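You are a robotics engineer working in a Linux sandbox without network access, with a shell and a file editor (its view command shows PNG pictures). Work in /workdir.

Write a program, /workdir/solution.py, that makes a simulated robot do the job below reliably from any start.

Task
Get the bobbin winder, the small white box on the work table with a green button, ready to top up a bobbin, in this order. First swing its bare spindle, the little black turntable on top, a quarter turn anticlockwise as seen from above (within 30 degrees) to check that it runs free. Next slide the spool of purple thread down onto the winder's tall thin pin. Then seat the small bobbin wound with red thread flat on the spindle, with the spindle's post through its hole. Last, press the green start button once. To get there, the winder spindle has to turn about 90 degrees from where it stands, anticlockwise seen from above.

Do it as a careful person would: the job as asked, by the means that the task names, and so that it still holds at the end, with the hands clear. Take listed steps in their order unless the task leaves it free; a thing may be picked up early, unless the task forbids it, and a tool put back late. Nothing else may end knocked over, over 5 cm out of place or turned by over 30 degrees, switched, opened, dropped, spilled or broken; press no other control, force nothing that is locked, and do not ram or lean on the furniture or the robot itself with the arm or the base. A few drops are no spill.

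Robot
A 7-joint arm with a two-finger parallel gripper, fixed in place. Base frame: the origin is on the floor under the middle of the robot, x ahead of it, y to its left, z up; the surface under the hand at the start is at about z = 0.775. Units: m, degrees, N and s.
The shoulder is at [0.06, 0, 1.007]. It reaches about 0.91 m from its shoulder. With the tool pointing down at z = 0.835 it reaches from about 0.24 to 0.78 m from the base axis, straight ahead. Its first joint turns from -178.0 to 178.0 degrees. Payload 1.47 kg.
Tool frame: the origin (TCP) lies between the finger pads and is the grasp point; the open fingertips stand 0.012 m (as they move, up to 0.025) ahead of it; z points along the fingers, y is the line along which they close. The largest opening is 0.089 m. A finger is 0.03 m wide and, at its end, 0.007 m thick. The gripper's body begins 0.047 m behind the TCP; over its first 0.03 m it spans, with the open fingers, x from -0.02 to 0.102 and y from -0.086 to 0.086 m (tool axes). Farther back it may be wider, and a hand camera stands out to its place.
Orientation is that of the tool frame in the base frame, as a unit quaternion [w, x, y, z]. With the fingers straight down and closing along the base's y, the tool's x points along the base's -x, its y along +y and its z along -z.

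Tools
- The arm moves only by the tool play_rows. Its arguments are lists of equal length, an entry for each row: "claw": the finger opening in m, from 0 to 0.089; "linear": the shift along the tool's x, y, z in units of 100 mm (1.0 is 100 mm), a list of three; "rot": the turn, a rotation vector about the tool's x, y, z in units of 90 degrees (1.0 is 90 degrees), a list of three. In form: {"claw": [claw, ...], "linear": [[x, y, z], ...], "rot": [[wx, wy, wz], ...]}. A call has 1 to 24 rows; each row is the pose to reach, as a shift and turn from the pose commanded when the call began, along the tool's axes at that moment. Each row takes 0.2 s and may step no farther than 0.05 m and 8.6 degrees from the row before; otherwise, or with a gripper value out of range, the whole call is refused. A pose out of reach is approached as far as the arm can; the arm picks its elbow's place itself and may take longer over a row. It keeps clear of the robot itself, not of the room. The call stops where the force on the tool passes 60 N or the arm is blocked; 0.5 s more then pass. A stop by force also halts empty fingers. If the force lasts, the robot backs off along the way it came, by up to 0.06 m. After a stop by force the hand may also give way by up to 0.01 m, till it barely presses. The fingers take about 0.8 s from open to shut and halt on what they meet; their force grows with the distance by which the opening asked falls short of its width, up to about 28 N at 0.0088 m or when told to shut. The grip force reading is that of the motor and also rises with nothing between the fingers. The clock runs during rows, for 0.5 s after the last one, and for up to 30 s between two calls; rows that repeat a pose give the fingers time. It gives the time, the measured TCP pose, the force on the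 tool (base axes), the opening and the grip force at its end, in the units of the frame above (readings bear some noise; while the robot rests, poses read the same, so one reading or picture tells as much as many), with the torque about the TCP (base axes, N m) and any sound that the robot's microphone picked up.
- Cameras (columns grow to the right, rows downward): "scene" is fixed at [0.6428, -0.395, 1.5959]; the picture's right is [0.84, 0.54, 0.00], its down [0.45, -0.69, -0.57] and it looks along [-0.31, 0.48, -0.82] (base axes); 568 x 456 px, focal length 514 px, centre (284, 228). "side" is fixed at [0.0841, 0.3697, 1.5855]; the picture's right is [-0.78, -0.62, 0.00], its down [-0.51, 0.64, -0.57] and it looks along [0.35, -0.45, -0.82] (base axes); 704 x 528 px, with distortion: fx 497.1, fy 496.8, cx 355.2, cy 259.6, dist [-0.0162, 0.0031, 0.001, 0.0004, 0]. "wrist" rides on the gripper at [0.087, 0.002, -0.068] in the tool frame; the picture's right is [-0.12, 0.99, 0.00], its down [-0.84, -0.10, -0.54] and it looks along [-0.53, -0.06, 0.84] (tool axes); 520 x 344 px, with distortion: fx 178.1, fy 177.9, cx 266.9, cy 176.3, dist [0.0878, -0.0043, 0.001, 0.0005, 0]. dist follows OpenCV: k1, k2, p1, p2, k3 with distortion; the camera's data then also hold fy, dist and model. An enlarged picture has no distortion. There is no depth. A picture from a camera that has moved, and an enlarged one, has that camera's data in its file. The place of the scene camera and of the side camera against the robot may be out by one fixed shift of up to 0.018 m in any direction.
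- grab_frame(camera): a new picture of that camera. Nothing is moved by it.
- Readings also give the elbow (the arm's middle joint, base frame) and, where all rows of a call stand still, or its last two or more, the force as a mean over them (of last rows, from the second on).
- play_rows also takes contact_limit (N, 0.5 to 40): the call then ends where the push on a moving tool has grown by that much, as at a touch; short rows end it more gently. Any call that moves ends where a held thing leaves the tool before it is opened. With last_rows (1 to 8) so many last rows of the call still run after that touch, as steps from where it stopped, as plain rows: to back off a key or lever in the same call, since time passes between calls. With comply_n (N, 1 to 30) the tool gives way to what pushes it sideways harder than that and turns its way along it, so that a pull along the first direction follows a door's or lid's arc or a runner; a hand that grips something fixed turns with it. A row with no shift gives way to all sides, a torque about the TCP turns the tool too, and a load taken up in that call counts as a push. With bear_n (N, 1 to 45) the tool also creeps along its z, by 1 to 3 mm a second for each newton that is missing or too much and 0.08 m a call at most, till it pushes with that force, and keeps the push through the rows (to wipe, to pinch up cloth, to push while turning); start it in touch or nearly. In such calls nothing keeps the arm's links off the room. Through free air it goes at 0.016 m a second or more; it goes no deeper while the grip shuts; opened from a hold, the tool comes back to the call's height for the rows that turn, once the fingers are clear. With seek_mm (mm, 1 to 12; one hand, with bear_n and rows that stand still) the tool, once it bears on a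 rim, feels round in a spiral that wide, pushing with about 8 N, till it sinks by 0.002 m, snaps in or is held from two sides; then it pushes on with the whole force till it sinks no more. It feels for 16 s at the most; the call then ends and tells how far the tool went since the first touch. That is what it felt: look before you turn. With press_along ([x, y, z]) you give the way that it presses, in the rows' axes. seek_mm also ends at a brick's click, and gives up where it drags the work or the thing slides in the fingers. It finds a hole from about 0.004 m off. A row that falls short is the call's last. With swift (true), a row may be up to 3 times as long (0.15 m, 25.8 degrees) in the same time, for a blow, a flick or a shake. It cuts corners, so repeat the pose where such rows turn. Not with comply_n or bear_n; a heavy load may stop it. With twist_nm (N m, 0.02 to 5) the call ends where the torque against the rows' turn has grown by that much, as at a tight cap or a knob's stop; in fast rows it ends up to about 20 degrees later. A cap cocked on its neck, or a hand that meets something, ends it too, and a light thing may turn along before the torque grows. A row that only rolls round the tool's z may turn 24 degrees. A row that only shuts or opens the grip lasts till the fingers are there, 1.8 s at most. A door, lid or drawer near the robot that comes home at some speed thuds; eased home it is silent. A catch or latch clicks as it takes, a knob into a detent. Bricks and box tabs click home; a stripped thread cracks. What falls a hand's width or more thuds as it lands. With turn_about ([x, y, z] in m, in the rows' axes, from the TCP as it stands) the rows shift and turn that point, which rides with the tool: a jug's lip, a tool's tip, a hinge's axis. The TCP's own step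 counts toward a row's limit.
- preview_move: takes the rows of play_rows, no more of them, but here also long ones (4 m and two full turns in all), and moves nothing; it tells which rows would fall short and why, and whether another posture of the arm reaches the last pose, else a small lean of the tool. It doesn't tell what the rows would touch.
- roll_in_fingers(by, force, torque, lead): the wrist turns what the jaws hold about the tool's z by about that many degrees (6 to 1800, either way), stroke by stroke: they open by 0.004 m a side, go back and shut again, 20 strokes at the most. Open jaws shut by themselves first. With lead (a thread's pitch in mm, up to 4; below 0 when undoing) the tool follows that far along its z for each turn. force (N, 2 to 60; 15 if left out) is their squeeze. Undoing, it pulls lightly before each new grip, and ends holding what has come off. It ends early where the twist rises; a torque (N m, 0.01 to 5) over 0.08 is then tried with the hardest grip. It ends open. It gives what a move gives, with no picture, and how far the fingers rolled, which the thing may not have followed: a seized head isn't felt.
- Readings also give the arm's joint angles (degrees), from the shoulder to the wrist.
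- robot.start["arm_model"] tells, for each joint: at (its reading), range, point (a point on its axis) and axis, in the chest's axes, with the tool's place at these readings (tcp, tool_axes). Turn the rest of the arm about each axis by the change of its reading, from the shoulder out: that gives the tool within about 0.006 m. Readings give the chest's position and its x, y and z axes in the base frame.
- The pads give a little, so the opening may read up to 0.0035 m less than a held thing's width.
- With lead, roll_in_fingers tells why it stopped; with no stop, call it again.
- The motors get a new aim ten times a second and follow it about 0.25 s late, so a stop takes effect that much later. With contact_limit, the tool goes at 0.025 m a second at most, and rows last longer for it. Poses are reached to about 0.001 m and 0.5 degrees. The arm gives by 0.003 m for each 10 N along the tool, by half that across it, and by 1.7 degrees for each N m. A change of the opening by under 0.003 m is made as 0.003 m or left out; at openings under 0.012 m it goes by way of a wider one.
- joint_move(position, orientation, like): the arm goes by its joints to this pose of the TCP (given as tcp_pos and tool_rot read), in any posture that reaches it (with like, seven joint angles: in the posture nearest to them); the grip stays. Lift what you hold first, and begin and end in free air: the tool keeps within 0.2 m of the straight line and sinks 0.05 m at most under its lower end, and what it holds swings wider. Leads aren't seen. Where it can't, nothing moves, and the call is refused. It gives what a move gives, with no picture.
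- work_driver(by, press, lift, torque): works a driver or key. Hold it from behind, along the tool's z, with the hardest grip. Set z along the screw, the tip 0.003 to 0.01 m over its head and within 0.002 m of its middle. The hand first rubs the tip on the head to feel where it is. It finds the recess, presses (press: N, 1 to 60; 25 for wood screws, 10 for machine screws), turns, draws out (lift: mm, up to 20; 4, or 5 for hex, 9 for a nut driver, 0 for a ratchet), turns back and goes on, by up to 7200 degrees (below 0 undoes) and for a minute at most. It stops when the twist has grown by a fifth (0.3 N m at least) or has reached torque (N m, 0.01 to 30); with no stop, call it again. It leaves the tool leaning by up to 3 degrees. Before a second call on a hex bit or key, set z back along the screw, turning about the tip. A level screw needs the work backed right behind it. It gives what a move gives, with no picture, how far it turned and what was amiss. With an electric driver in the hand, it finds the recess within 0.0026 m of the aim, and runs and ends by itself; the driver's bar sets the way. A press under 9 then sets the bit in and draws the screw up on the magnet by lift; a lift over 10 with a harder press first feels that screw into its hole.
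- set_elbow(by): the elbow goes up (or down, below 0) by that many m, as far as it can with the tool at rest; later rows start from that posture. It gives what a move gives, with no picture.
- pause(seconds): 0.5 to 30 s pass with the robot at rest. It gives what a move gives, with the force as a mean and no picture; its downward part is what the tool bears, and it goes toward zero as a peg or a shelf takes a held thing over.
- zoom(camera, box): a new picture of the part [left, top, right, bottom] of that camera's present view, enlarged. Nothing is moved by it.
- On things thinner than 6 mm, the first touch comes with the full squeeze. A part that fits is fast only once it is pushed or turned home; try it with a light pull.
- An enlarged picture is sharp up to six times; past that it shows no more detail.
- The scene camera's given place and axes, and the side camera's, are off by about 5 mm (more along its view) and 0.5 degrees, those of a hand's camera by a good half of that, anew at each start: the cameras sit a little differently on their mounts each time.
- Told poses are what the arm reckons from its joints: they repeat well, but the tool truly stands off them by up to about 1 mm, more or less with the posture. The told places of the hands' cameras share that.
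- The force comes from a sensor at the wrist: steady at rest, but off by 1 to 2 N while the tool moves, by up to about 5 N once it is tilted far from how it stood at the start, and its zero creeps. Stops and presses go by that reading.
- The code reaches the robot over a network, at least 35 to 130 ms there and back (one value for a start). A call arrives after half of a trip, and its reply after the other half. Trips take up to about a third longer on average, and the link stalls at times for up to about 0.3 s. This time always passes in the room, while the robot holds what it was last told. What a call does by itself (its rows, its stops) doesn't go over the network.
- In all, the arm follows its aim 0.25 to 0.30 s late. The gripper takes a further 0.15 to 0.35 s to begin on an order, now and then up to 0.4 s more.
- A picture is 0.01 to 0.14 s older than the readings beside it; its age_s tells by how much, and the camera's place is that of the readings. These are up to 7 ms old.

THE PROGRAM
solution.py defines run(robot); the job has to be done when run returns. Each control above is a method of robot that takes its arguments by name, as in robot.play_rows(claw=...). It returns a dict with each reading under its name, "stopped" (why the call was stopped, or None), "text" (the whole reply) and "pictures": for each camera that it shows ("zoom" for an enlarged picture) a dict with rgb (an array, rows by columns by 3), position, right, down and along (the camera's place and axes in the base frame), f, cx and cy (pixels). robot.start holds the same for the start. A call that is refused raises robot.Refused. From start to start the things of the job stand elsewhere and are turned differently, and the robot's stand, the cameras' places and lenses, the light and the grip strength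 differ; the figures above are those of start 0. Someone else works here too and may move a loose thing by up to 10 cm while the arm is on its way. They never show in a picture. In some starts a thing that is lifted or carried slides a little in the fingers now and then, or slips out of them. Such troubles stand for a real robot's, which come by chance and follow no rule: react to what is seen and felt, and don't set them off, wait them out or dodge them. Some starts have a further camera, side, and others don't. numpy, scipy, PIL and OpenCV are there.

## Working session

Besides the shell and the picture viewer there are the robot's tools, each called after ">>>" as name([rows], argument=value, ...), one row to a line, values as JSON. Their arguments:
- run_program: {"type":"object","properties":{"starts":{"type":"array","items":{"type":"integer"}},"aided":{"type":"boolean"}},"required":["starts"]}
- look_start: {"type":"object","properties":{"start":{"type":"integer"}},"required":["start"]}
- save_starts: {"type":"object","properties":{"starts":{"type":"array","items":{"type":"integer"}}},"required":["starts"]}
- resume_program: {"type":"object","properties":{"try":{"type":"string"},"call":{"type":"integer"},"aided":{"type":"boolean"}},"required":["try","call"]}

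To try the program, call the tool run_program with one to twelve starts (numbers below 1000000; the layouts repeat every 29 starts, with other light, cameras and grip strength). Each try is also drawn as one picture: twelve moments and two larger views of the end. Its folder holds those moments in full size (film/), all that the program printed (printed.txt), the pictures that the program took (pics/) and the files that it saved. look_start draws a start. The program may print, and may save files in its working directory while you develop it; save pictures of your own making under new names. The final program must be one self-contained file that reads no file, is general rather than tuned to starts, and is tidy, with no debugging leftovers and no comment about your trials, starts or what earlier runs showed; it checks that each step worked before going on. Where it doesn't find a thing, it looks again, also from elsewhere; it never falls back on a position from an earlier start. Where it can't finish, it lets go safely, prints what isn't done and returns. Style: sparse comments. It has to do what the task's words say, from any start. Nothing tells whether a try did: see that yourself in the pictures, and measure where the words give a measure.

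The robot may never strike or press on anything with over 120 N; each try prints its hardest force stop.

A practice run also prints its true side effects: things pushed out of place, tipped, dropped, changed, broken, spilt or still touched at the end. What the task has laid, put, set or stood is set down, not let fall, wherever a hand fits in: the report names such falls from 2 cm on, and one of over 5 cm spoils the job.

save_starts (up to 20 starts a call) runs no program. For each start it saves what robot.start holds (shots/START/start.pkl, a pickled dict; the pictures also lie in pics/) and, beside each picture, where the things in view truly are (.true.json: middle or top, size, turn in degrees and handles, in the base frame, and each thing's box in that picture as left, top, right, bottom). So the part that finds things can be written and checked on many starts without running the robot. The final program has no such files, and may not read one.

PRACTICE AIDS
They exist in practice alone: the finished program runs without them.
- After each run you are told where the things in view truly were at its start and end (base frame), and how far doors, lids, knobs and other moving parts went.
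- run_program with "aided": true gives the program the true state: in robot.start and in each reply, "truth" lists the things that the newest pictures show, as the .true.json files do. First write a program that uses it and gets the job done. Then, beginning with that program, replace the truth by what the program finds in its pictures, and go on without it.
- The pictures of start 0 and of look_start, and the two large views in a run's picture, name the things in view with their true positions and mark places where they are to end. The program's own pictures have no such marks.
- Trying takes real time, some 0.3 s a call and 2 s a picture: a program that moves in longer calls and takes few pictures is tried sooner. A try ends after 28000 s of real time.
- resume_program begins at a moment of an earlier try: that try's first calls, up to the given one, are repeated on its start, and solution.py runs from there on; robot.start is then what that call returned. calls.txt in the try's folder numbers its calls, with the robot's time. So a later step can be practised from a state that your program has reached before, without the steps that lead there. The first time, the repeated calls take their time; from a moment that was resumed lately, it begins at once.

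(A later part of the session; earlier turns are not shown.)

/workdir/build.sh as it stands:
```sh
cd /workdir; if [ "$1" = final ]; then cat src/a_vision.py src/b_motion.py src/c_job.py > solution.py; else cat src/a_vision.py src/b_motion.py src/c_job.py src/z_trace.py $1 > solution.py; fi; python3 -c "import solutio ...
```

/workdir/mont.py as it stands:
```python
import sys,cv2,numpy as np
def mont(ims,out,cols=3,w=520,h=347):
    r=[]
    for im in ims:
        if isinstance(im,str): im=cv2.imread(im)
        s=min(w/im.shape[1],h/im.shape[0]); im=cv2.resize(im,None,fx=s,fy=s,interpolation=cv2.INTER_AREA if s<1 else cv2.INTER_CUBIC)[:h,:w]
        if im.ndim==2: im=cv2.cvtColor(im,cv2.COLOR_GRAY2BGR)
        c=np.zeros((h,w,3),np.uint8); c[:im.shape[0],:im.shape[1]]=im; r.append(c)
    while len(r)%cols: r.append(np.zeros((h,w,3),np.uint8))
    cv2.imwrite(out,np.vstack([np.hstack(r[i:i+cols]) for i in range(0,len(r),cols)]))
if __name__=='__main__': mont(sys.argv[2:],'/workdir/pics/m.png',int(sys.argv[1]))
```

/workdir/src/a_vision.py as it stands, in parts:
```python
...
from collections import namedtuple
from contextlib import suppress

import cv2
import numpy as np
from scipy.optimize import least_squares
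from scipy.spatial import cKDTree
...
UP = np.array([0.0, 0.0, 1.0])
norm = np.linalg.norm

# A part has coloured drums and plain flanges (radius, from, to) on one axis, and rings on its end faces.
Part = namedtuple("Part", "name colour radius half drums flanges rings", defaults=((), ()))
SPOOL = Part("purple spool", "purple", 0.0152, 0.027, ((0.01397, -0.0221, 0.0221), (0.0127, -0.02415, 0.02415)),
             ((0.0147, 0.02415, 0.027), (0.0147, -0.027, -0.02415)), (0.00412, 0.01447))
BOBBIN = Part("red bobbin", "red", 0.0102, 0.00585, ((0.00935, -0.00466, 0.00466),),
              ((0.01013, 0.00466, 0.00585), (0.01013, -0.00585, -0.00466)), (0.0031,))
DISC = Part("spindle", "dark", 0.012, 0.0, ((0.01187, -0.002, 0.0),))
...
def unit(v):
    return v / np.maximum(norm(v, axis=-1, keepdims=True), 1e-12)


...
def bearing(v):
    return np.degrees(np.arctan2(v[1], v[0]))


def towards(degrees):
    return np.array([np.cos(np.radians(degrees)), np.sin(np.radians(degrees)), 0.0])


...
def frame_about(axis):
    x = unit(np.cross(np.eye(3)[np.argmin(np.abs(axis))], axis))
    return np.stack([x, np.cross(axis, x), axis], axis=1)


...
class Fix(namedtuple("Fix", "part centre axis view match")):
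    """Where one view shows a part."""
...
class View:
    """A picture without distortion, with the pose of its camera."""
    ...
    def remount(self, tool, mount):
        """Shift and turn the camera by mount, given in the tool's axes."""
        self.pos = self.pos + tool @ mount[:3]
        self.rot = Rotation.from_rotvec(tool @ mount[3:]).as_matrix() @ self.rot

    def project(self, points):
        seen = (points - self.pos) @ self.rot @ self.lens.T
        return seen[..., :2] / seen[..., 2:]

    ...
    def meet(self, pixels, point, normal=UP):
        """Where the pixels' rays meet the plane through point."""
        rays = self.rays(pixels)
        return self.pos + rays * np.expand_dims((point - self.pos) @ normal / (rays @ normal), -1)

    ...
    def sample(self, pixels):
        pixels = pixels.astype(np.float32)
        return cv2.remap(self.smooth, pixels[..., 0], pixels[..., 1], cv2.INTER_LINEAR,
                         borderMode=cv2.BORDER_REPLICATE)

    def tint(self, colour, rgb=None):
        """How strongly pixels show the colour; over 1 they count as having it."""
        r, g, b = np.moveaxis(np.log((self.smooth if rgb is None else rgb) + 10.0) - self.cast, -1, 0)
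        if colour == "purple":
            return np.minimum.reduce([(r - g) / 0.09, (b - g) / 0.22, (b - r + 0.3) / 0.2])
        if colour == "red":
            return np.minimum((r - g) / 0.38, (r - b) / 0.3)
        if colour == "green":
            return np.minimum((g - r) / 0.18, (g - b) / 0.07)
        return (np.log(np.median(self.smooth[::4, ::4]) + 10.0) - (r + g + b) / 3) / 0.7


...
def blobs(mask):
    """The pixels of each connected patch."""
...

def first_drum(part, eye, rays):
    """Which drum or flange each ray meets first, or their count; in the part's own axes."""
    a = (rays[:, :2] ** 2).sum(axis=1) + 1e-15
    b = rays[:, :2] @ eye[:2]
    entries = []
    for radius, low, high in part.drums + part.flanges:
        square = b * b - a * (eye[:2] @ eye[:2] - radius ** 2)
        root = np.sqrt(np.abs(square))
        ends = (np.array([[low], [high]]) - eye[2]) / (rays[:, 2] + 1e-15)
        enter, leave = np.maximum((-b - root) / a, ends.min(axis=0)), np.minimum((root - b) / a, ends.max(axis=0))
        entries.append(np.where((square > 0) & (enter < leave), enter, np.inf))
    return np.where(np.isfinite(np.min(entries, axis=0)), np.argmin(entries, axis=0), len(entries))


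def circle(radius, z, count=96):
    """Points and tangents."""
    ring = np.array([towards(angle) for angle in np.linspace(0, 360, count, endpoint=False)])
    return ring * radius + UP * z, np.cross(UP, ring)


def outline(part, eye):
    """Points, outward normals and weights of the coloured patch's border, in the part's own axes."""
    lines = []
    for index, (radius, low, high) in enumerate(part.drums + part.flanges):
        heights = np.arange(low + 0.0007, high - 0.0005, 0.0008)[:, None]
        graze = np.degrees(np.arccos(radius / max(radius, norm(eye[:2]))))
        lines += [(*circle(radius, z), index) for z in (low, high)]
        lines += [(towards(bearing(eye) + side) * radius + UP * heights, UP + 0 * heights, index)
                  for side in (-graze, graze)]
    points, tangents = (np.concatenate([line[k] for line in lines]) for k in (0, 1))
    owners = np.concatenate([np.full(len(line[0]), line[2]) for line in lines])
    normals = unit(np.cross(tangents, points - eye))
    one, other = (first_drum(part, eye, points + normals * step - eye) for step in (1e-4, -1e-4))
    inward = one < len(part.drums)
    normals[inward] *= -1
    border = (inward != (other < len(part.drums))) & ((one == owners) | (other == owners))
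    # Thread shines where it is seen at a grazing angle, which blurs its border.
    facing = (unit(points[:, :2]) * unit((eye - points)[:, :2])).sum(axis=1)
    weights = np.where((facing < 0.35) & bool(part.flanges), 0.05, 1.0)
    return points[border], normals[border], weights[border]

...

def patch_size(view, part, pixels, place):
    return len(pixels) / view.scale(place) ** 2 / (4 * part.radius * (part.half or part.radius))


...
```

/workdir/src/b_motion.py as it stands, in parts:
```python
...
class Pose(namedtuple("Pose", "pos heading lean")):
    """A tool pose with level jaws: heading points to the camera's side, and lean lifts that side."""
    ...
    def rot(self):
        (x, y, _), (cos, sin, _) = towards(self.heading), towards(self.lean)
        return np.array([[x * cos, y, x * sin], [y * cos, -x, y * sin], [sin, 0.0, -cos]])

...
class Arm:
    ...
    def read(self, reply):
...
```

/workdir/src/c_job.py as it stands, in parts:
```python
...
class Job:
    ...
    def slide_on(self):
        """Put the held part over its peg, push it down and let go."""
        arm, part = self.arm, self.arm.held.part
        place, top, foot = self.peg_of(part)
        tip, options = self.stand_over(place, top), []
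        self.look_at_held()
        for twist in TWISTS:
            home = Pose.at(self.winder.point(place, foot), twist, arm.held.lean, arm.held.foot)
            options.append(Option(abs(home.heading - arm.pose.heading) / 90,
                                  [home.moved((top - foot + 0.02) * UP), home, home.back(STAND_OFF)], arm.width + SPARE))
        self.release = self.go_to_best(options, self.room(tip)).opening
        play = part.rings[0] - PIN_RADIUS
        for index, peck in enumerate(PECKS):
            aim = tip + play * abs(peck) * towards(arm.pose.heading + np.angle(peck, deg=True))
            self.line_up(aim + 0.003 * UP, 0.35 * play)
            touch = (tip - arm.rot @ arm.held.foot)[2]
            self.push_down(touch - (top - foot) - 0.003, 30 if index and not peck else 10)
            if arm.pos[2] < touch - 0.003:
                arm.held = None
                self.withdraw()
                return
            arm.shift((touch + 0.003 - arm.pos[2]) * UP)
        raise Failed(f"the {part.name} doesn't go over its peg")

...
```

View /workdir/pics/m.png

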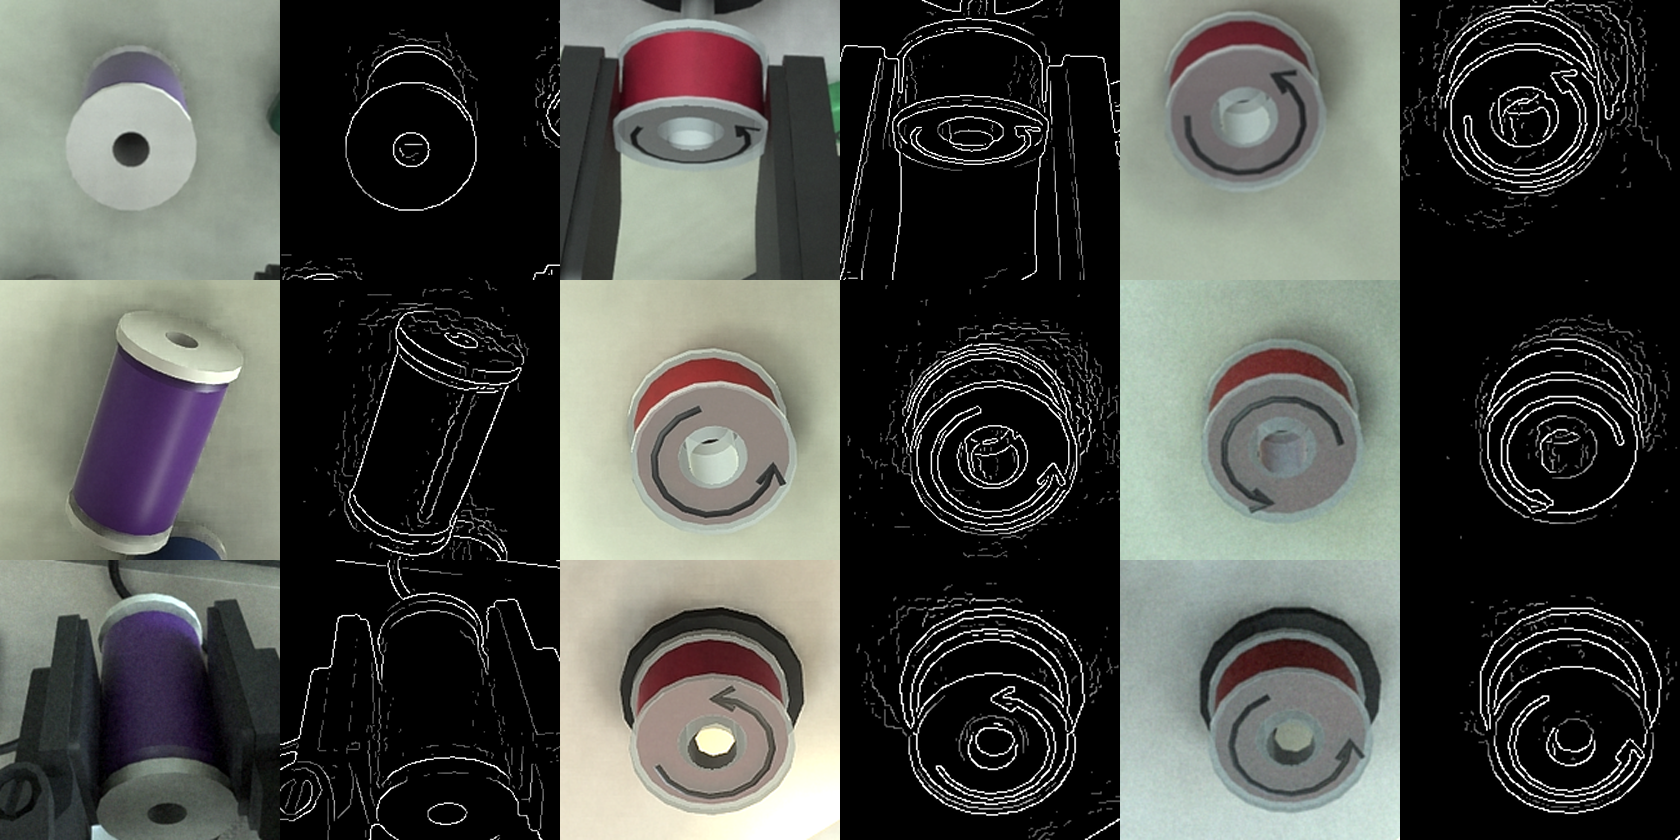

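```bash
cd /workdir && cp -r src src_v1 && python3 - <<'E'
s=open('src/a_vision.py').read()
a=s.index('def first_drum'); b=s.index('def patch_size')
new='''def first_drum(part, eye, rays):
    """Which drum or flange each ray meets first (or their count), and how far on; in the part's own axes."""
    a = (rays[:, :2] ** 2).sum(axis=1) + 1e-15
    b = rays[:, :2] @ eye[:2]
    entries = []
    for radius, low, high in part.drums + part.flanges:
        square = b * b - a * (eye[:2] @ eye[:2] - radius ** 2)
        root = np.sqrt(np.abs(square))
        ends = (np.array([[low], [high]]) - eye[2]) / (rays[:, 2] + 1e-15)
        enter, leave = np.maximum((-b - root) / a, ends.min(axis=0)), np.minimum((root - b) / a, ends.max(axis=0))
        entries.append(np.where((square > 0) & (enter < leave), enter, np.inf))
    entries.append(np.full(len(rays), 1e9))
    return np.argmin(entries, axis=0), np.min(entries, axis=0)


def circle(radius, z, count=64):
    """Points and tangents."""
    ring = np.array([towards(angle) for angle in np.linspace(0, 360, count, endpoint=False)])
    return ring * radius + UP * z, np.cross(UP, ring)


def outline(part, eye):
    """Points, normals and weights of the edges in view, and which of them bound the colour; in the part's axes."""
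    lines = []
    for radius, low, high in part.drums + part.flanges:
        heights = np.arange(low + 0.0007, high - 0.0005, 0.0015)[:, None]
        graze = np.degrees(np.arccos(radius / max(radius, norm(eye[:2]))))
        lines += [circle(radius, z) for z in (low, high)]
        lines += [(towards(bearing(eye) + side) * radius + UP * heights, UP + 0 * heights) for side in (-graze, graze)]
    solid = sum(len(line[0]) for line in lines)
    if abs(eye[2]) - part.half > 0.25 * norm(eye[:2]):
        lines += [circle(radius, np.copysign(z, eye[2]), 32) for radius, z in part.rings]
    points, tangents = map(np.concatenate, zip(*lines))
    normals = unit(np.cross(tangents, points - eye))
    one, other = (first_drum(part, eye, points + normals * step - eye)[0] for step in (1e-4, -1e-4))
    ring = np.arange(len(points)) >= solid
    coloured_sides = np.where(ring, 0, (one < len(part.drums)).astype(int) + (other < len(part.drums)))
    normals[one < len(part.drums)] *= -1
    seen = ring | ((first_drum(part, eye, points - eye)[1] > 1 - 1e-4 / norm(eye)) & (coloured_sides < 2))
    return points[seen], normals[seen], np.where((one == other) & ~ring, 0.3, 1.0)[seen], coloured_sides[seen] == 1


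def align(fix, spread):
    """Let many poses round the fix slide onto the picture's edges and take the best; size gives the range."""
    part, centre, axis, view, _ = fix
    frame, scale = frame_about(axis), view.scale(centre)
    points, normals, weights, border = outline(part, (view.pos - centre) @ frame)
    if border.sum() < 10 or not 100 < scale < 40000:
        return None
    points, normals = points @ frame.T, normals @ frame.T
    shifts = (frame_about(unit(centre - view.pos)) * [0.15 * part.radius, 0.15 * part.radius, 0.1 * view.f / scale]).T
    turns = frame.T[:2] * (0.12 if part.half else 0.0)
    pixels = view.project(centre + points)
    *modes, across = ((view.project(centre + points + 1e-4 * motion) - pixels) / 1e-4
                      for motion in (*shifts, *np.cross(turns[:, None], points), normals))
    modes, across = np.array(modes), unit(across)
    slopes = (modes * across).sum(axis=2)
    poses = np.random.default_rng(0).normal(0, spread, (1 + int(200 * spread), 5))
    poses[0] = 0
    grain = max(0.00022 * scale, 0.7)
    for width in grain * np.geomspace(2 + 3 * spread, 1.5, 7):
        moved = pixels + np.tensordot(poses, modes, 1)
        gaps, strength = view.nearest_edges(moved, across)
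        misses = (gaps * across).sum(axis=2)
        squares = 0.8 * misses ** 2 + 0.2 * (gaps ** 2).sum(axis=2)
        weighted = slopes * (weights * strength / (1 + squares / width ** 2) ** 2)[:, None]
        poses += np.linalg.solve(weighted @ slopes.T + np.eye(5), weighted @ misses[..., None])[..., 0]
    inside, outside = (np.clip(view.tint(part.colour, view.sample((moved + side * across)[:, border])), 0, 1)
                       for side in (-2.5 * grain, 2.5 * grain))
    match = np.average(strength * np.exp(-0.5 * squares / grain ** 2), axis=1, weights=weights)
    match = 0.75 * match + 0.25 * (inside - outside).mean(axis=1)
    best = poses[match.argmax()]
    return Fix(part, centre + best[:3] @ shifts, unit(axis + np.cross(best[3:] @ turns, axis)), view, match.max())


def fit_patch(view, part, pixels, middle, axes):
    """The pose in which the part's colour covers these pixels, or None."""
    extent = 2.2 * np.hypot(part.radius, part.half) * view.scale(middle)
    steps = np.linspace(-extent, extent, 96)
    grid = np.stack(np.meshgrid(steps, steps), axis=-1).reshape(-1, 2) + pixels.mean(axis=0)
    seen, rays = cKDTree(pixels).query(grid, distance_upper_bound=0.75)[0] < 1, view.rays(grid)

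    def draw(fix):
        frame = frame_about(fix.axis)
        return first_drum(part, (view.pos - fix.centre) @ frame, rays @ frame)[0] < len(part.drums)

    def overlap(fix):
        drawn = draw(fix)
        return (drawn & seen).sum() / (1 + drawn.sum() + 2 * (seen & ~drawn).sum())

    def centred(axis):
        fix = Fix(part, middle, axis, view, 0.0)
        for _ in range(3):
            drawn = draw(fix)
            if drawn.any():
                shift = middle - view.meet(grid[drawn].mean(axis=0), middle, view.rot[:, 2])
                fix = fix._replace(centre=fix.centre + shift)
        return fix

    fixes = [fix for fix in sorted(map(centred, axes), key=overlap)[-3:] if overlap(fix) > 0.15]
    for spread in (1.0, 0.7, 0.3, 0.0):
        fixes = list(filter(None, (align(fix, spread) for fix in fixes)))
    return max((fix for fix in fixes if fix.match > MINM and overlap(fix) > MINO), key=lambda fix: fix.match, default=None)


MINM, MINO = 0.3, 0.25


def locate(view, part, near, within, axes=None, normal=UP, depth=0.06):
    """Find the part within that distance of near, and about as far away as the plane through near."""
    if axes is None:
        axes = [UP] + [towards(angle) for angle in range(0, 180, 15) if part.half]
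    patches = [(view.meet(pixels.mean(axis=0), near, normal), pixels) for pixels in blobs(view.tint(part.colour) > 1)]
    for middle, pixels in sorted(patches, key=lambda patch: norm(patch[0] - near)):
        if norm(middle - near) < within + part.radius + part.half and 0.03 < patch_size(view, part, pixels, middle) < 2.6:
            fix = fit_patch(view, part, pixels, middle, axes)
            if fix and abs((fix.centre - near) @ normal) < depth + 0.03 * norm(middle - view.pos):
                return fix
    return None


'''
s=s[:a]+new+s[b:]
s=s.replace('''    def tint(self, colour, rgb=None):''','''    @cached_property
    def edge_maps(self):
        """For twelve directions and each pixel: the place and strength of the nearest edge that faces that way."""
        levels = np.sqrt(self.smooth + 5)
        slope = np.sqrt(((cv2.Sobel(levels, -1, 1, 0) + 1j * cv2.Sobel(levels, -1, 0, 1)) ** 2).sum(axis=2))
        peak, across = np.abs(slope), unit(np.stack([slope.real, slope.imag], axis=-1))
        grid = np.stack(np.meshgrid(*map(np.arange, self.size)), axis=-1)
        before, after = (cv2.remap(peak, np.float32(grid + side * across), None, cv2.INTER_LINEAR) for side in (-1, 1))
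        offset = (after - before) / np.maximum(4 * peak - 2 * before - 2 * after, 1e-6)
        strength = np.minimum(peak / (6 * np.median(peak) + 0.8), 1.0)
        edges = np.float32(np.dstack([grid + across * offset[..., None], strength]))
        crest = (peak > before) & (peak >= after) & (strength > 0.35)
        masks = [crest & (np.abs(across @ towards(angle)[:2]) > 0.93) for angle in range(0, 180, 15)]
        return np.array([(edges * mask[..., None])[tuple(distance_transform_edt(~mask, None, False, True))]
                         for mask in masks])

    def nearest_edges(self, pixels, across):
        """The way from each pixel to the nearest edge that faces across, and that edge's strength."""
        column, row = np.moveaxis(np.clip(np.round(pixels), 0, np.array(self.size) - 1).astype(int), -1, 0)
        found = self.edge_maps[np.round(bearing(across.T) / 15).astype(int) % 12, row, column]
        return found[..., :2] - pixels, found[..., 2]

    def tint(self, colour, rgb=None):''')
s=s.replace('from contextlib import suppress\n','from contextlib import suppress\nfrom functools import cached_property\n')
s=s.replace('from scipy.optimize','from scipy.ndimage import distance_transform_edt\nfrom scipy.optimize')
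s=s.replace('(0.00412, 0.01447))','((0.00412, 0.027),))')
s=s.replace('(0.0031,))','''
              ((0.0031, 0.00585), (0.00675, 0.00585), (0.0077, 0.00585), (0.00935, 0.00466)))''').replace(', \n',',\n')
open('src/a_vision.py','w').write(s)
s=open('src/c_job.py').read(); s=s.replace('part.rings[0] -','part.rings[0][0] -'); open('src/c_job.py','w').write(s)
E
cat > bench.py <<'E'
import pickle,numpy as np,cv2,sys,time,glob,types,os
os.environ['OMP_NUM_THREADS']='1'
from multiprocessing import Pool
np.set_printoptions(suppress=True,precision=1,linewidth=200)
S=types.ModuleType('S'); sys.modules['S']=S
exec(''.join(open(f'/workdir/src/{f}.py').read() for f in('a_vision','b_motion','c_job')),S.__dict__)
P=dict(purple=S.SPOOL,red=S.BOBBIN,dark=S.DISC,green=S.BUTTON)
def load(pat='bench*.pkl'): return [c for f in sorted(glob.glob('/workdir/'+pat)) for c in pickle.load(open(f,'rb'))]
def view(c):
    v=S.View(dict(c['pic'],rgb=cv2.imdecode(c['pic']['rgb'],1)),c['cast'])
    if c['cam']=='wrist': v.remount(c['rot'],c['mount'])
    return v
def do(i):
    c=C[i]; v=view(c); k=c.get('kw',{}); t=time.process_time()
    if 'kw' not in c:
        if c['up']: k=dict(axes=[S.UP])
        if c['held']: k=dict(axes=[c['rot']@S.Pose(None,0.,a).rot[2] for a in range(0,180,15)],normal=S.unit(v.pos-c['near']),depth=.02)
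    f=S.locate(v,P[c['colour']],c['near'],c['within'],**k)
    return (f and (f.centre,f.axis,f.match)),time.process_time()-t,v.pos
def draw(c,r):
    v=view(c); im=np.clip(v.rgb[:,:,::-1]*1.3,0,255).astype(np.uint8).copy(); p=P[c['colour']]
    if r:
        fr=S.frame_about(r[1])
        for u in v.project(S.outline(p,(v.pos-r[0])@fr)[0]@fr.T+r[0]): cv2.circle(im,(int(u[0]*16),int(u[1]*16)),6,(0,255,255),-1,cv2.LINE_AA,4)
    at=r[0] if r else c['truth'] if c['truth'] is not None and np.linalg.norm(c['truth']-c['near'])<.06 else c['near']
    u=v.project(at).astype(int); h=int(v.scale(at)*1.6*np.hypot(p.radius,p.half))
    cr=im[max(0,u[1]-h):u[1]+h,max(0,u[0]-h):u[0]+h]
    return cv2.resize(cr if cr.size else im,(260,260),interpolation=cv2.INTER_CUBIC)
if __name__=='__main__':
    cv2.setNumThreads(1); C=load(sys.argv[2] if len(sys.argv)>2 else 'bench*.pkl'); sel=eval('lambda c:'+(sys.argv[1] if len(sys.argv)>1 else 'True'))
    C=[c for c in C if sel(c)]
    with Pool(2) as p: R=p.map(do,range(len(C)),4)
    pickle.dump((C,R),open('last.pkl','wb')); os.system('python3 rep.py')
E
cat > rep.py <<'E'
from bench import *
from mont import mont
C,R=pickle.load(open('last.pkl','rb'))
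if len(sys.argv)>1:
    ims=[]
    for i in map(int,sys.argv[1:]):
        im=draw(C[i],R[i][0]); cv2.putText(im,f'{i} '+(f'{R[i][0][2]:.2f}' if R[i][0] else ''),(3,18),0,.6,(0,0,255),2); ims.append(im)
    mont(ims,'pics/m.png',6,260,260); sys.exit()
G={}
for i,(c,(r,t,eye)) in enumerate(zip(C,R)):
    T=c['truth'] if c['truth'] is not None else c['old']
    rng=np.linalg.norm(eye-c['near']); g=G.setdefault((c['colour'],'held' if c['held'] else 'near' if rng<.35 else 'far'),dict(n=0,none=[],bad=[],fp=[],e=[],m=[],t=[])); g['n']+=1; g['t'].append(t)
    d=S.unit(c['near']-eye); there=T is not None and np.linalg.norm(np.cross(T-c['near'],d))<c['within']+.012
    if not r:
        if there or c['held']: g['none'].append(i)
        continue
    if T is None: g['fp'].append(f'{i}?m{r[2]:.2f}'); continue
    d=S.unit(T-eye); e=r[0]-T; al=e@d; lat=np.linalg.norm(e-al*d)
    if lat>.03: g['fp'].append(f'{i}:m{r[2]:.2f}'); continue
    g['e'].append((al*1000,lat*1000)); g['m'].append(r[2])
    if c['colour'] in('red','purple') and (abs(al)>.002+.04*rng**2+(.01 if rng>.35 else 0) or lat>(.003 if rng<.35 else .025)): g['bad'].append(f'{i}:{al*1000:.0f}/{lat*1000:.0f}m{r[2]:.2f}')
for k,g in sorted(G.items()):
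    e=np.array(g['e']).reshape(-1,2)
    print(k,g['n'],f"range {np.median(e[:,0]):.1f}±{e[:,0].std():.1f} lat {np.median(e[:,1]):.1f} m",np.round(np.percentile(g['m'] or [0],[0,10,50])*100),f"t {np.mean(g['t']):.1f}/{max(g['t']):.1f}")
    for x in('none','bad','fp'):
        if g[x]: print('   ',x,len(g[x]),*g[x][:25])
E
time python3 bench.py
```

```text
('dark', 'far') 12 range 4.9±8.8 lat 7.2 m [91. 91. 96.] t 0.2/0.3
    fp 2 1?m0.91 3?m0.97
('dark', 'near') 90 range -0.1±1.8 lat 2.7 m [75. 85. 88.] t 0.2/0.3
    fp 12 5?m0.91 6?m0.87 7?m0.85 8?m0.95 9?m0.87 10?m0.89 11?m0.89 12?m0.88 14?m0.87 16?m0.89 17?m0.76 24?m0.85
('green', 'far') 12 range 5.9±2.4 lat 0.1 m [71. 74. 83.] t 0.2/0.3
    fp 2 0?m0.82 2?m0.83
('green', 'near') 44 range 0.5±2.5 lat 0.1 m [72. 76. 83.] t 0.2/0.3
    fp 4 4?m0.83 13?m0.90 15?m0.84 23?m0.91
('purple', 'far') 22 range -7.8±6.9 lat 10.2 m [40. 44. 61.] t 0.6/0.7
    none 1 243
    fp 1 18?m0.59
('purple', 'held') 28 range 1.3±1.3 lat 0.6 m [38. 42. 51.] t 0.5/0.6
    bad 2 57:4/2m0.52 422:3/1m0.54
    fp 3 25?m0.55 26?m0.52 109?m0.50
('purple', 'near') 79 range 1.7±1.6 lat 0.8 m [47. 54. 63.] t 0.4/0.6
    none 6 118 119 335 343 412 413
    bad 4 113:4/2m0.60 267:-3/0m0.58 269:4/1m0.65 271:3/1m0.59
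    fp 5 19?m0.73 20?m0.71 21?m0.71 22?m0.64 27?m0.34
('red', 'far') 49 range -1.9±9.0 lat 11.5 m [70. 70. 72.] t 0.5/3.2
    fp 2 137:m0.48 426:m0.35
('red', 'held') 17 range 0.5±0.7 lat 0.8 m [69. 70. 75.] t 0.5/0.6
('red', 'near') 99 range -0.5±23.8 lat 0.8 m [46. 60. 75.] t 0.4/0.6
    none 15 72 74 146 159 161 162 163 169 209 211 289 296 372 373 443
    bad 5 147:13/1m0.56 187:147/7m0.53 188:11/0m0.46 194:147/7m0.53 200:40/4m0.62
real	1m24.632s
user	2m37.214s
sys	0m7.400s
```

```bash
cd /workdir && python3 rep.py 243 118 335 343 412 72 146 159 162 169 209 289 296 372 443 147 187 188 200 27 137 426 57 269
```

```text
(no output)
```

View /workdir/pics/m.png

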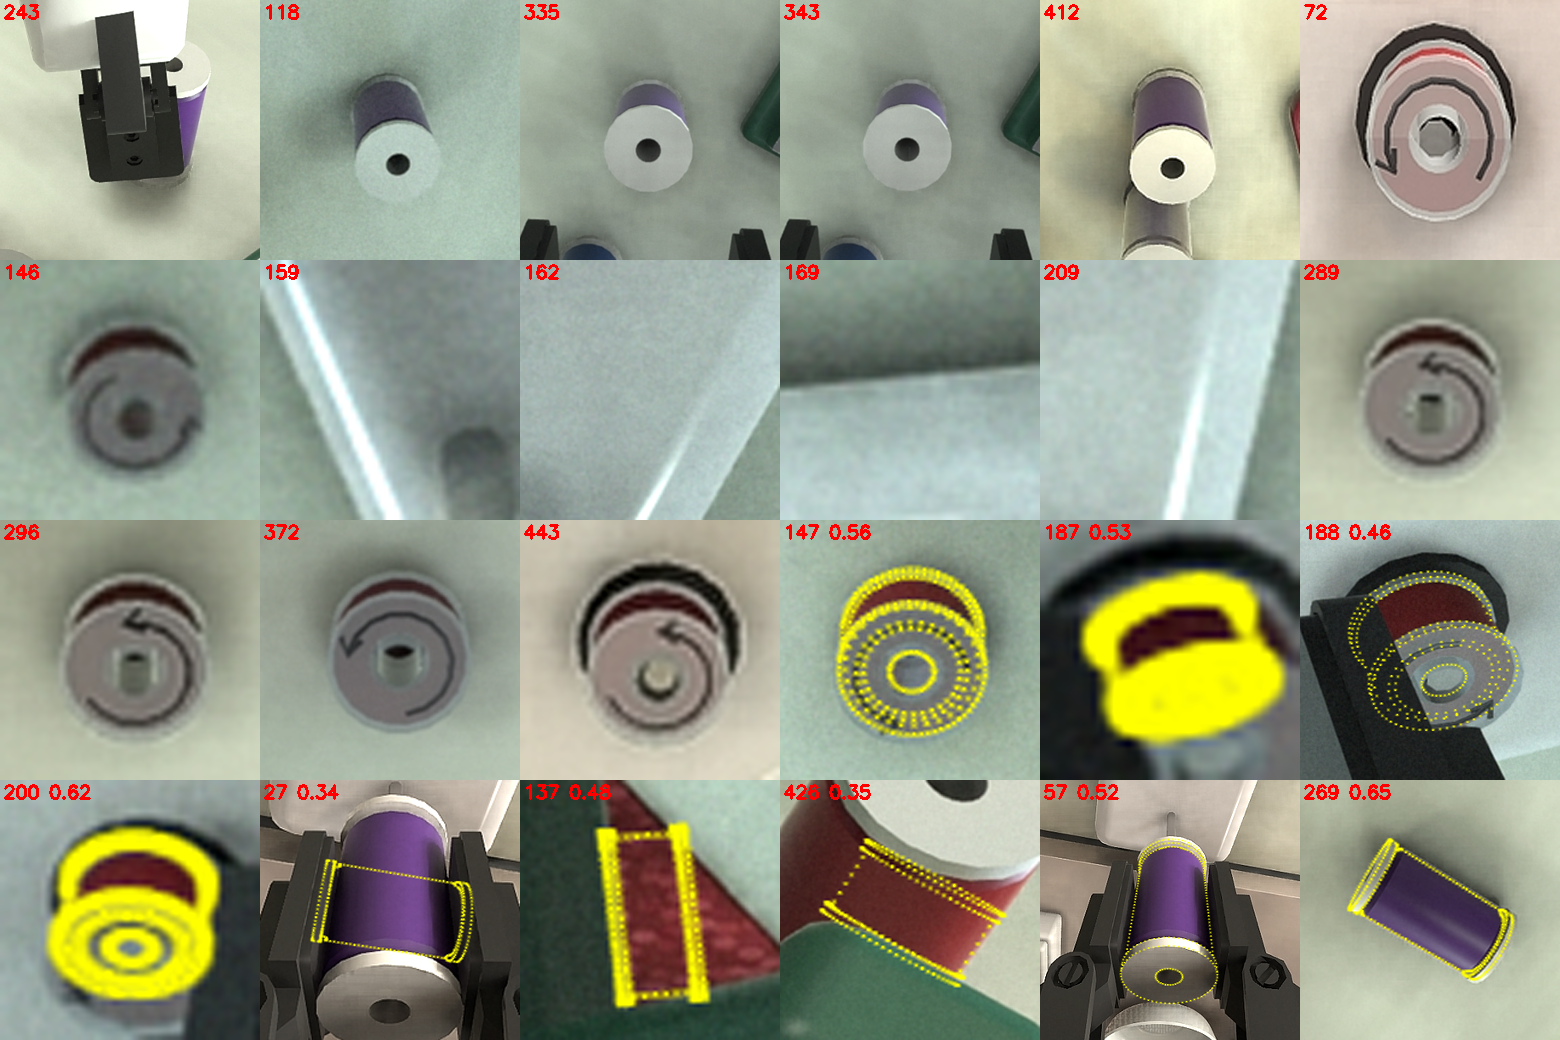

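```bash
cd /workdir && python3 - <<'E'
import pickle
C=[c for c in pickle.load(open('bench0.pkl','rb')) if c['run'][:3]!='009']; pickle.dump(C,open('bench0.pkl','wb'))
E
cat > dims.py <<'E'
from bench import *
from scipy.optimize import minimize
C,R=pickle.load(open('last.pkl','rb')); col=sys.argv[1]
F=[]
for c,(r,t,eye) in zip(C,R):
    if r and c['colour']==col and c['truth'] is not None and np.linalg.norm(r[0]-c['truth'])<.0045 and c['within']<.02 and c['cam']=='wrist': F.append((S.Fix(P[col],r[0],r[1],view(c),0),c['truth']))
F=F[::max(1,len(F)//30)]; print(len(F))
def part(x):
    x=x/1000
    if col=='purple':
        a,b,c,d,e,f,g=x; return S.SPOOL._replace(drums=((a,-b,b),(c,-d,d)),flanges=((e,d,f),(e,-f,-d)),rings=((g,f),))
    a,b,e,f,g,h,i,z,k=x; return S.BOBBIN._replace(drums=((a,-b,b),),flanges=((e,b,f),(e,-f,-b)),rings=((g,f),(h,z),(i,z),(k,b)))
def fits(x): p=part(x); return [S.align(f._replace(part=p),0) for f,_ in F]
x=np.array([13.97,22.1,12.7,24.15,14.7,27,4.12] if col=='purple' else [9.35,4.66,10.13,5.85,3.1,6.75,7.7,5.85,9.35])
sc=lambda x: np.mean([f.match for f in fits(x)])
print(sc(x))
for step in (.25,.2,.15,.1):
    for k in range(len(x)):
        d=np.linspace(-2,2,7)*step; y=np.array([sc(x+np.eye(len(x))[k]*q) for q in d]); w=np.exp((y-y.max())/.003); x[k]+=w@d/w.sum()
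    F=[(g,t) for g,(f,t) in zip(fits(x),F)]
    print(np.round(x,2).tolist(),round(sc(x),3),'range ratio',np.median([np.linalg.norm(f.centre-f.view.pos)/np.linalg.norm(t-f.view.pos) for f,t in F]).round(4))
E
(python3 dims.py purple > d1.txt & python3 dims.py red > d2.txt; wait); cat d1.txt d2.txt
```

```text
36
0.56530948815507
[14.15, 22.31, 12.74, 23.82, 14.69, 26.98, 4.02] 0.596 range ratio 1.0127
[14.15, 22.37, 12.88, 23.85, 14.65, 26.98, 4.02] 0.596 range ratio 1.0118
[14.12, 22.37, 12.95, 23.86, 14.63, 26.97, 4.01] 0.598 range ratio 1.0105
[14.11, 22.37, 13.0, 23.85, 14.62, 26.95, 4.0] 0.599 range ratio 1.0097
58
0.7830329560158821
[9.21, 4.65, 10.13, 5.86, 2.98, 6.83, 7.63, 5.87, 9.33] 0.797 range ratio 0.9957
[9.23, 4.66, 10.13, 5.88, 2.99, 6.82, 7.62, 5.88, 9.32] 0.797 range ratio 0.9962
[9.24, 4.66, 10.14, 5.88, 3.0, 6.82, 7.62, 5.89, 9.32] 0.798 range ratio 0.9965
[9.24, 4.66, 10.14, 5.88, 3.0, 6.81, 7.62, 5.89, 9.32] 0.797 range ratio 0.9966
```

```bash
cd /workdir && python3 - <<'E'
s=open('src/a_vision.py').read()
a=s.index('# A part has coloured'); b=s.index('DISC = ')
s=s[:a]+'''# A part has coloured drums and plain flanges (radius, from, to) on one axis, and rings (radius, at) in its end faces.
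Part = namedtuple("Part", "name colour radius half drums flanges rings", defaults=((), ()))
SPOOL = Part("purple spool", "purple", 0.0152, 0.027, ((0.014, -0.0222, 0.0222), (0.0129, -0.0237, 0.0237)),
             ((0.0145, 0.0237, 0.0268), (0.0145, -0.0268, -0.0237)), ((0.004, 0.0268),))
BOBBIN = Part("red bobbin", "red", 0.0102, 0.0059, ((0.00927, -0.00467, 0.00467),),
              ((0.01015, 0.00467, 0.0059), (0.01015, -0.0059, -0.00467)),
              ((0.00305, 0.0059), (0.00683, 0.0059), (0.00764, 0.0059), (0.00933, 0.00467)))
'''+s[b:]
s=s.replace('''def fit_patch(view, part, pixels, middle, axes):
    """The pose in which the part's colour covers these pixels, or None."""''','''def fit_patch(view, part, pixels, middle, axes, normal):
    """The pose in which the part's colour covers these pixels, or None; the first axis is the likeliest."""''')
s=s.replace('''                shift = middle - view.meet(grid[drawn].mean(axis=0), middle, view.rot[:, 2])
                fix = fix._replace(centre=fix.centre + shift)
''','''                fix = fix._replace(centre=fix.centre + middle - view.meet(grid[drawn].mean(axis=0), middle, normal))
''')
s=s.replace('''    fixes = [fix for fix in sorted(map(centred, axes), key=overlap)[-3:] if overlap(fix) > 0.15]
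''','''    fixes = [centred(axes[0])] + sorted(map(centred, axes[1:]), key=overlap)[-3:]
''')
s=s.replace('fit_patch(view, part, pixels, middle, axes)','fit_patch(view, part, pixels, middle, axes, normal)')
s=s.replace('(1.0, 0.7, 0.3, 0.0)','(1.2, 1.0, 0.6, 0.3, 0.0)')
open('src/a_vision.py','w').write(s)
E
python3 bench.py "c['colour'] in ('red','purple')"
```

```text
('purple', 'far') 21 range -8.1±6.3 lat 10.0 m [39. 44. 64.] t 1.0/1.2
    none 1 135
('purple', 'held') 26 range 0.6±1.4 lat 0.6 m [39. 41. 57.] t 0.9/1.0
    bad 4 5:3/2m0.59 6:3/2m0.57 171:-3/0m0.40 172:4/1m0.40
    fp 1 33?m0.55
('purple', 'near') 74 range 0.5±1.4 lat 0.8 m [48. 57. 66.] t 0.8/1.0
    none 6 42 43 203 211 254 255
    bad 3 147:-5/1m0.56 159:-4/0m0.55 161:7/2m0.64
('red', 'far') 49 range -1.6±8.9 lat 11.5 m [70. 70. 74.] t 1.0/8.2
    fp 2 57:m0.48 176:m0.34
('red', 'held') 17 range 0.6±0.7 lat 0.8 m [71. 72. 78.] t 0.9/1.0
('red', 'near') 99 range -0.5±17.5 lat 0.8 m [52. 62. 77.] t 0.6/1.1
    none 16 18 19 66 77 79 80 81 87 110 123 125 179 186 236 237 281
    bad 2 103:148/7m0.52 116:41/4m0.62
```

```bash
cd /workdir && cat > one.py <<'E'
from bench import *
import bench
C,R=pickle.load(open('last.pkl','rb')); bench.C=C
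oa=S.align; of=S.fit_patch
def al(f,sp):
    r=oa(f,sp)
    if sp>1.1: print('   start',(f.centre-T)*1000,round(f.tilt))
    if sp==0 or not r: print('   end',r and ((r.centre-T)*1000,round(r.tilt),round(r.match,2)))
    return r
def fp(v,p,px,mid,*a):
    print('  patch',len(px),(mid-T)*1000); return of(v,p,px,mid,*a)
S.align=al; S.fit_patch=fp
for i in map(int,sys.argv[1:]):
    c=C[i]; T=c['truth']; print(i,c['run'],c['n'],(c['near']-T)*1000,c['within']); do(i)
    v=view(c); t=v.tint(c['colour']); print('  tint max',t.max().round(2),(t>1).sum(),(t>.6).sum())
E
python3 one.py 42 203 254 66 179 236
```

```text
42 011_start0 81 [13.7 -6.  11.9] 0.04
  tint max 1.26 51 470
203 011_start10 40 [-0.5  0.3 -1.4] 0.008
  tint max 1.35 349 850
254 011_start11 40 [ 1.1  0.4 11.4] 0.04
  tint max 1.74 149 754
66 011_start0 147 [ 3.7 -5.7  8.6] 0.12
  tint max 2.06 197 430
179 011_start2 181 [-11.9   8.8  10.7] 0.12
  tint max 2.18 374 407
236 011_start10 138 [12.8 18.  19.7] 0.04
  tint max 1.38 61 161
```

```bash
cd /workdir && python3 - <<'E'
s=open('src/a_vision.py').read()
a=s.index('    patches = [(view.meet(pixels.mean'); b=s.index('def patch_size')
s=s[:a]+'''    tint, reach = view.tint(part.colour), within + part.radius + part.half
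    for level in (1.0, 0.6):
        patches = [(view.meet(pixels.mean(axis=0), near, normal), pixels) for pixels in blobs(tint > level)]
        patches = [(middle, pixels) for middle, pixels in patches
                   if norm(middle - near) < reach and 0.012 < patch_size(view, part, pixels, middle) < 2.6]
        for middle, pixels in sorted(patches, key=lambda patch: (norm(patch[0] - near) + 0.02) / len(patch[1]))[:5]:
            fix = fit_patch(view, part, pixels, middle, axes, normal)
            if fix and abs((fix.centre - near) @ normal) < depth + 0.03 * norm(middle - view.pos):
                return fix
    return None


'''+s[b:]
open('src/a_vision.py','w').write(s)
E
python3 bench.py "c['colour'] in ('red','purple')"
```

```text
('purple', 'far') 21 range -8.1±6.3 lat 10.0 m [39. 44. 64.] t 1.0/1.6
    none 1 135
('purple', 'held') 26 range 0.6±1.4 lat 0.6 m [39. 41. 57.] t 0.9/1.0
    bad 4 5:3/2m0.59 6:3/2m0.57 171:-3/0m0.40 172:4/1m0.40
    fp 1 33?m0.55
('purple', 'near') 74 range 0.7±1.6 lat 0.8 m [45. 56. 65.] t 0.8/1.4
    bad 5 43:5/2m0.45 147:-5/1m0.56 159:-4/0m0.55 161:7/2m0.64 255:5/2m0.56
('red', 'far') 49 range -1.6±8.9 lat 11.5 m [70. 70. 74.] t 1.5/7.3
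    fp 4 56:m0.41 57:m0.48 60:m0.32 176:m0.34
('red', 'held') 17 range 0.6±0.7 lat 0.8 m [71. 72. 78.] t 0.9/1.1
('red', 'near') 99 range -0.4±17.2 lat 0.8 m [50. 60. 76.] t 0.7/1.4
    none 12 18 19 77 79 81 87 110 123 125 179 186 237
    bad 4 66:20/1m0.50 103:148/7m0.52 116:41/4m0.62 281:13/0m0.54
```

```bash
cd /workdir && python3 one.py 179 171 172 161 | cut -c1-150; python3 rep.py 5 171 172 33 147 161 66 179 237 56 60 281
```

```text
179 011_start2 181 [-11.9   8.8  10.7] 0.12
  patch 10 [  6.5 -11.6  10.7]
   start [ 3.1 -3.9 10.7] 0
   start [  6.5 -14.3  10.7] 90
   start [  7.2 -14.3  10.7] 90
   start [  7.9 -14.1  10.7] 90
   end (array([ -3.6,   9.2, -23.6]), 6, np.float64(0.44))
   end (array([-10.6,  24.6, -98.4]), 85, np.float64(0.32))
   end (array([ -27.5,   79.5, -267.6]), 88, np.float64(0.37))
   end (array([ -26.1,   92.3, -293.5]), 87, np.float64(0.28))
  tint max 2.18 374 407
171 011_start2 161 [ 4.6  1.3 -0.4] 0.008
  patch 14510 [3.9 2.6 2.9]
   start [3.6 2.6 5.6] 46
   start [ 4.2  2.6 -1.1] 14
   start [4.  2.6 1. ] 16
   start [ 4.2  2.5 -0.2] 1
   end (array([-2.2, -0.7,  0.2]), 35, np.float64(0.27))
   end (array([-2.1, -0.6,  0.1]), 3, np.float64(0.35))
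   end (array([-2.7, -0.7, -0.2]), 1, np.float64(0.4))
   end (array([ 3.2,  2.2, -1. ]), 2, np.float64(0.39))
  tint max 3.68 14516 15333
172 011_start2 162 [ 1.1 -0.  -0.7] 0.008
  patch 13983 [0.3 1.3 3. ]
   start [0.1 1.4 5.6] 46
   start [0.5 1.3 1. ] 16
   start [ 0.7  1.3 -1.1] 14
   start [ 0.6  1.2 -0.2] 1
   end (array([1.7, 0.4, 1. ]), 21, np.float64(0.28))
   end (array([ 3.1,  2.1, -0.6]), 2, np.float64(0.4))
   end (array([ 3.1,  2.1, -0.6]), 2, np.float64(0.4))
   end (array([ 3.1,  2.1, -0.6]), 2, np.float64(0.4))
  tint max 3.66 13983 14646
161 011_start2 139 [-6.4 12.5  9.3] 0.04
  patch 4630 [-0.8 -3.8  9.3]
   start [1.  6.3 9.3] 0
   start [ 0.2 -5.5  9.3] 90
   start [-0.3 -4.   9.3] 90
   start [ 0.2 -4.7  9.3] 90
   end (array([ -4.3,  29.1, -27. ]), 31, np.float64(0.28))
   end (array([ 2.1,  1.9, -6.7]), 89, np.float64(0.64))
   end (array([ 2.1,  1.9, -6.7]), 89, np.float64(0.64))
   end (array([ 2.1,  1.9, -6.7]), 89, np.float64(0.64))
  tint max 2.98 4630 4915
```

View /workdir/pics/m.png

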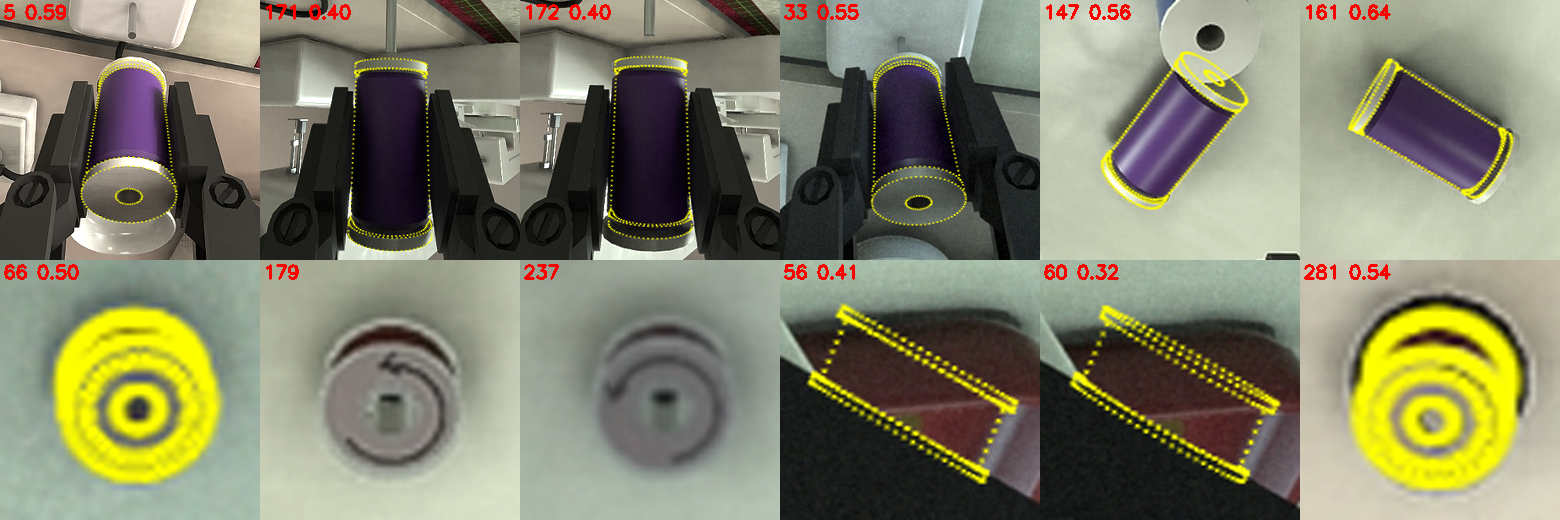

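```bash
cd /workdir && cat > e2.py <<'E'
from bench import *
from mont import mont
C,R=pickle.load(open('last.pkl','rb')); ims=[]
for i,(c,(r,t,e)) in enumerate(zip(C,R)):
    if (c['run'],c['n']) in [('011_start2',141),('011_start2',157),('011_start2',142),('011_start11',47)]:
        v=view(c); print(i,c['n'],(r[0]-c['truth'])*1000,r[1]*100,r[2])
        im=cv2.resize((255*(v.rgb[:,:,::-1]/255)**.6).astype(np.uint8),None,fx=3,fy=3,interpolation=cv2.INTER_CUBIC); fr=S.frame_about(r[1])
        for u in v.project(S.outline(S.SPOOL,(v.pos-r[0])@fr)[0]@fr.T+r[0]): cv2.circle(im,(int((u[0]*3+1)*16),int((u[1]*3+1)*16)),16,(0,255,255),-1,cv2.LINE_AA,4)
        u=(v.project(r[0])*3).astype(int); h=int(v.scale(r[0])*.038*3); ims.append(im[max(0,u[1]-h):u[1]+h,max(0,u[0]-h):u[0]+h])
mont(ims,'pics/m.png',2,700,700)
E
python3 e2.py
```

```text
163 141 [-0.   0.2 -2. ] [-76.9  63.9   1.1] 0.6166875869457482
164 142 [ 0.4 -0.3 -0.5] [-77.3  63.4   0.3] 0.47817470319025757
168 157 [-0.2  0.3 -1. ] [-81.5  58.    1.6] 0.6460942059143198
260 47 [ 1.4 -0.6  0. ] [ 14.2 -13.7  98. ] 0.5576290756929658
```

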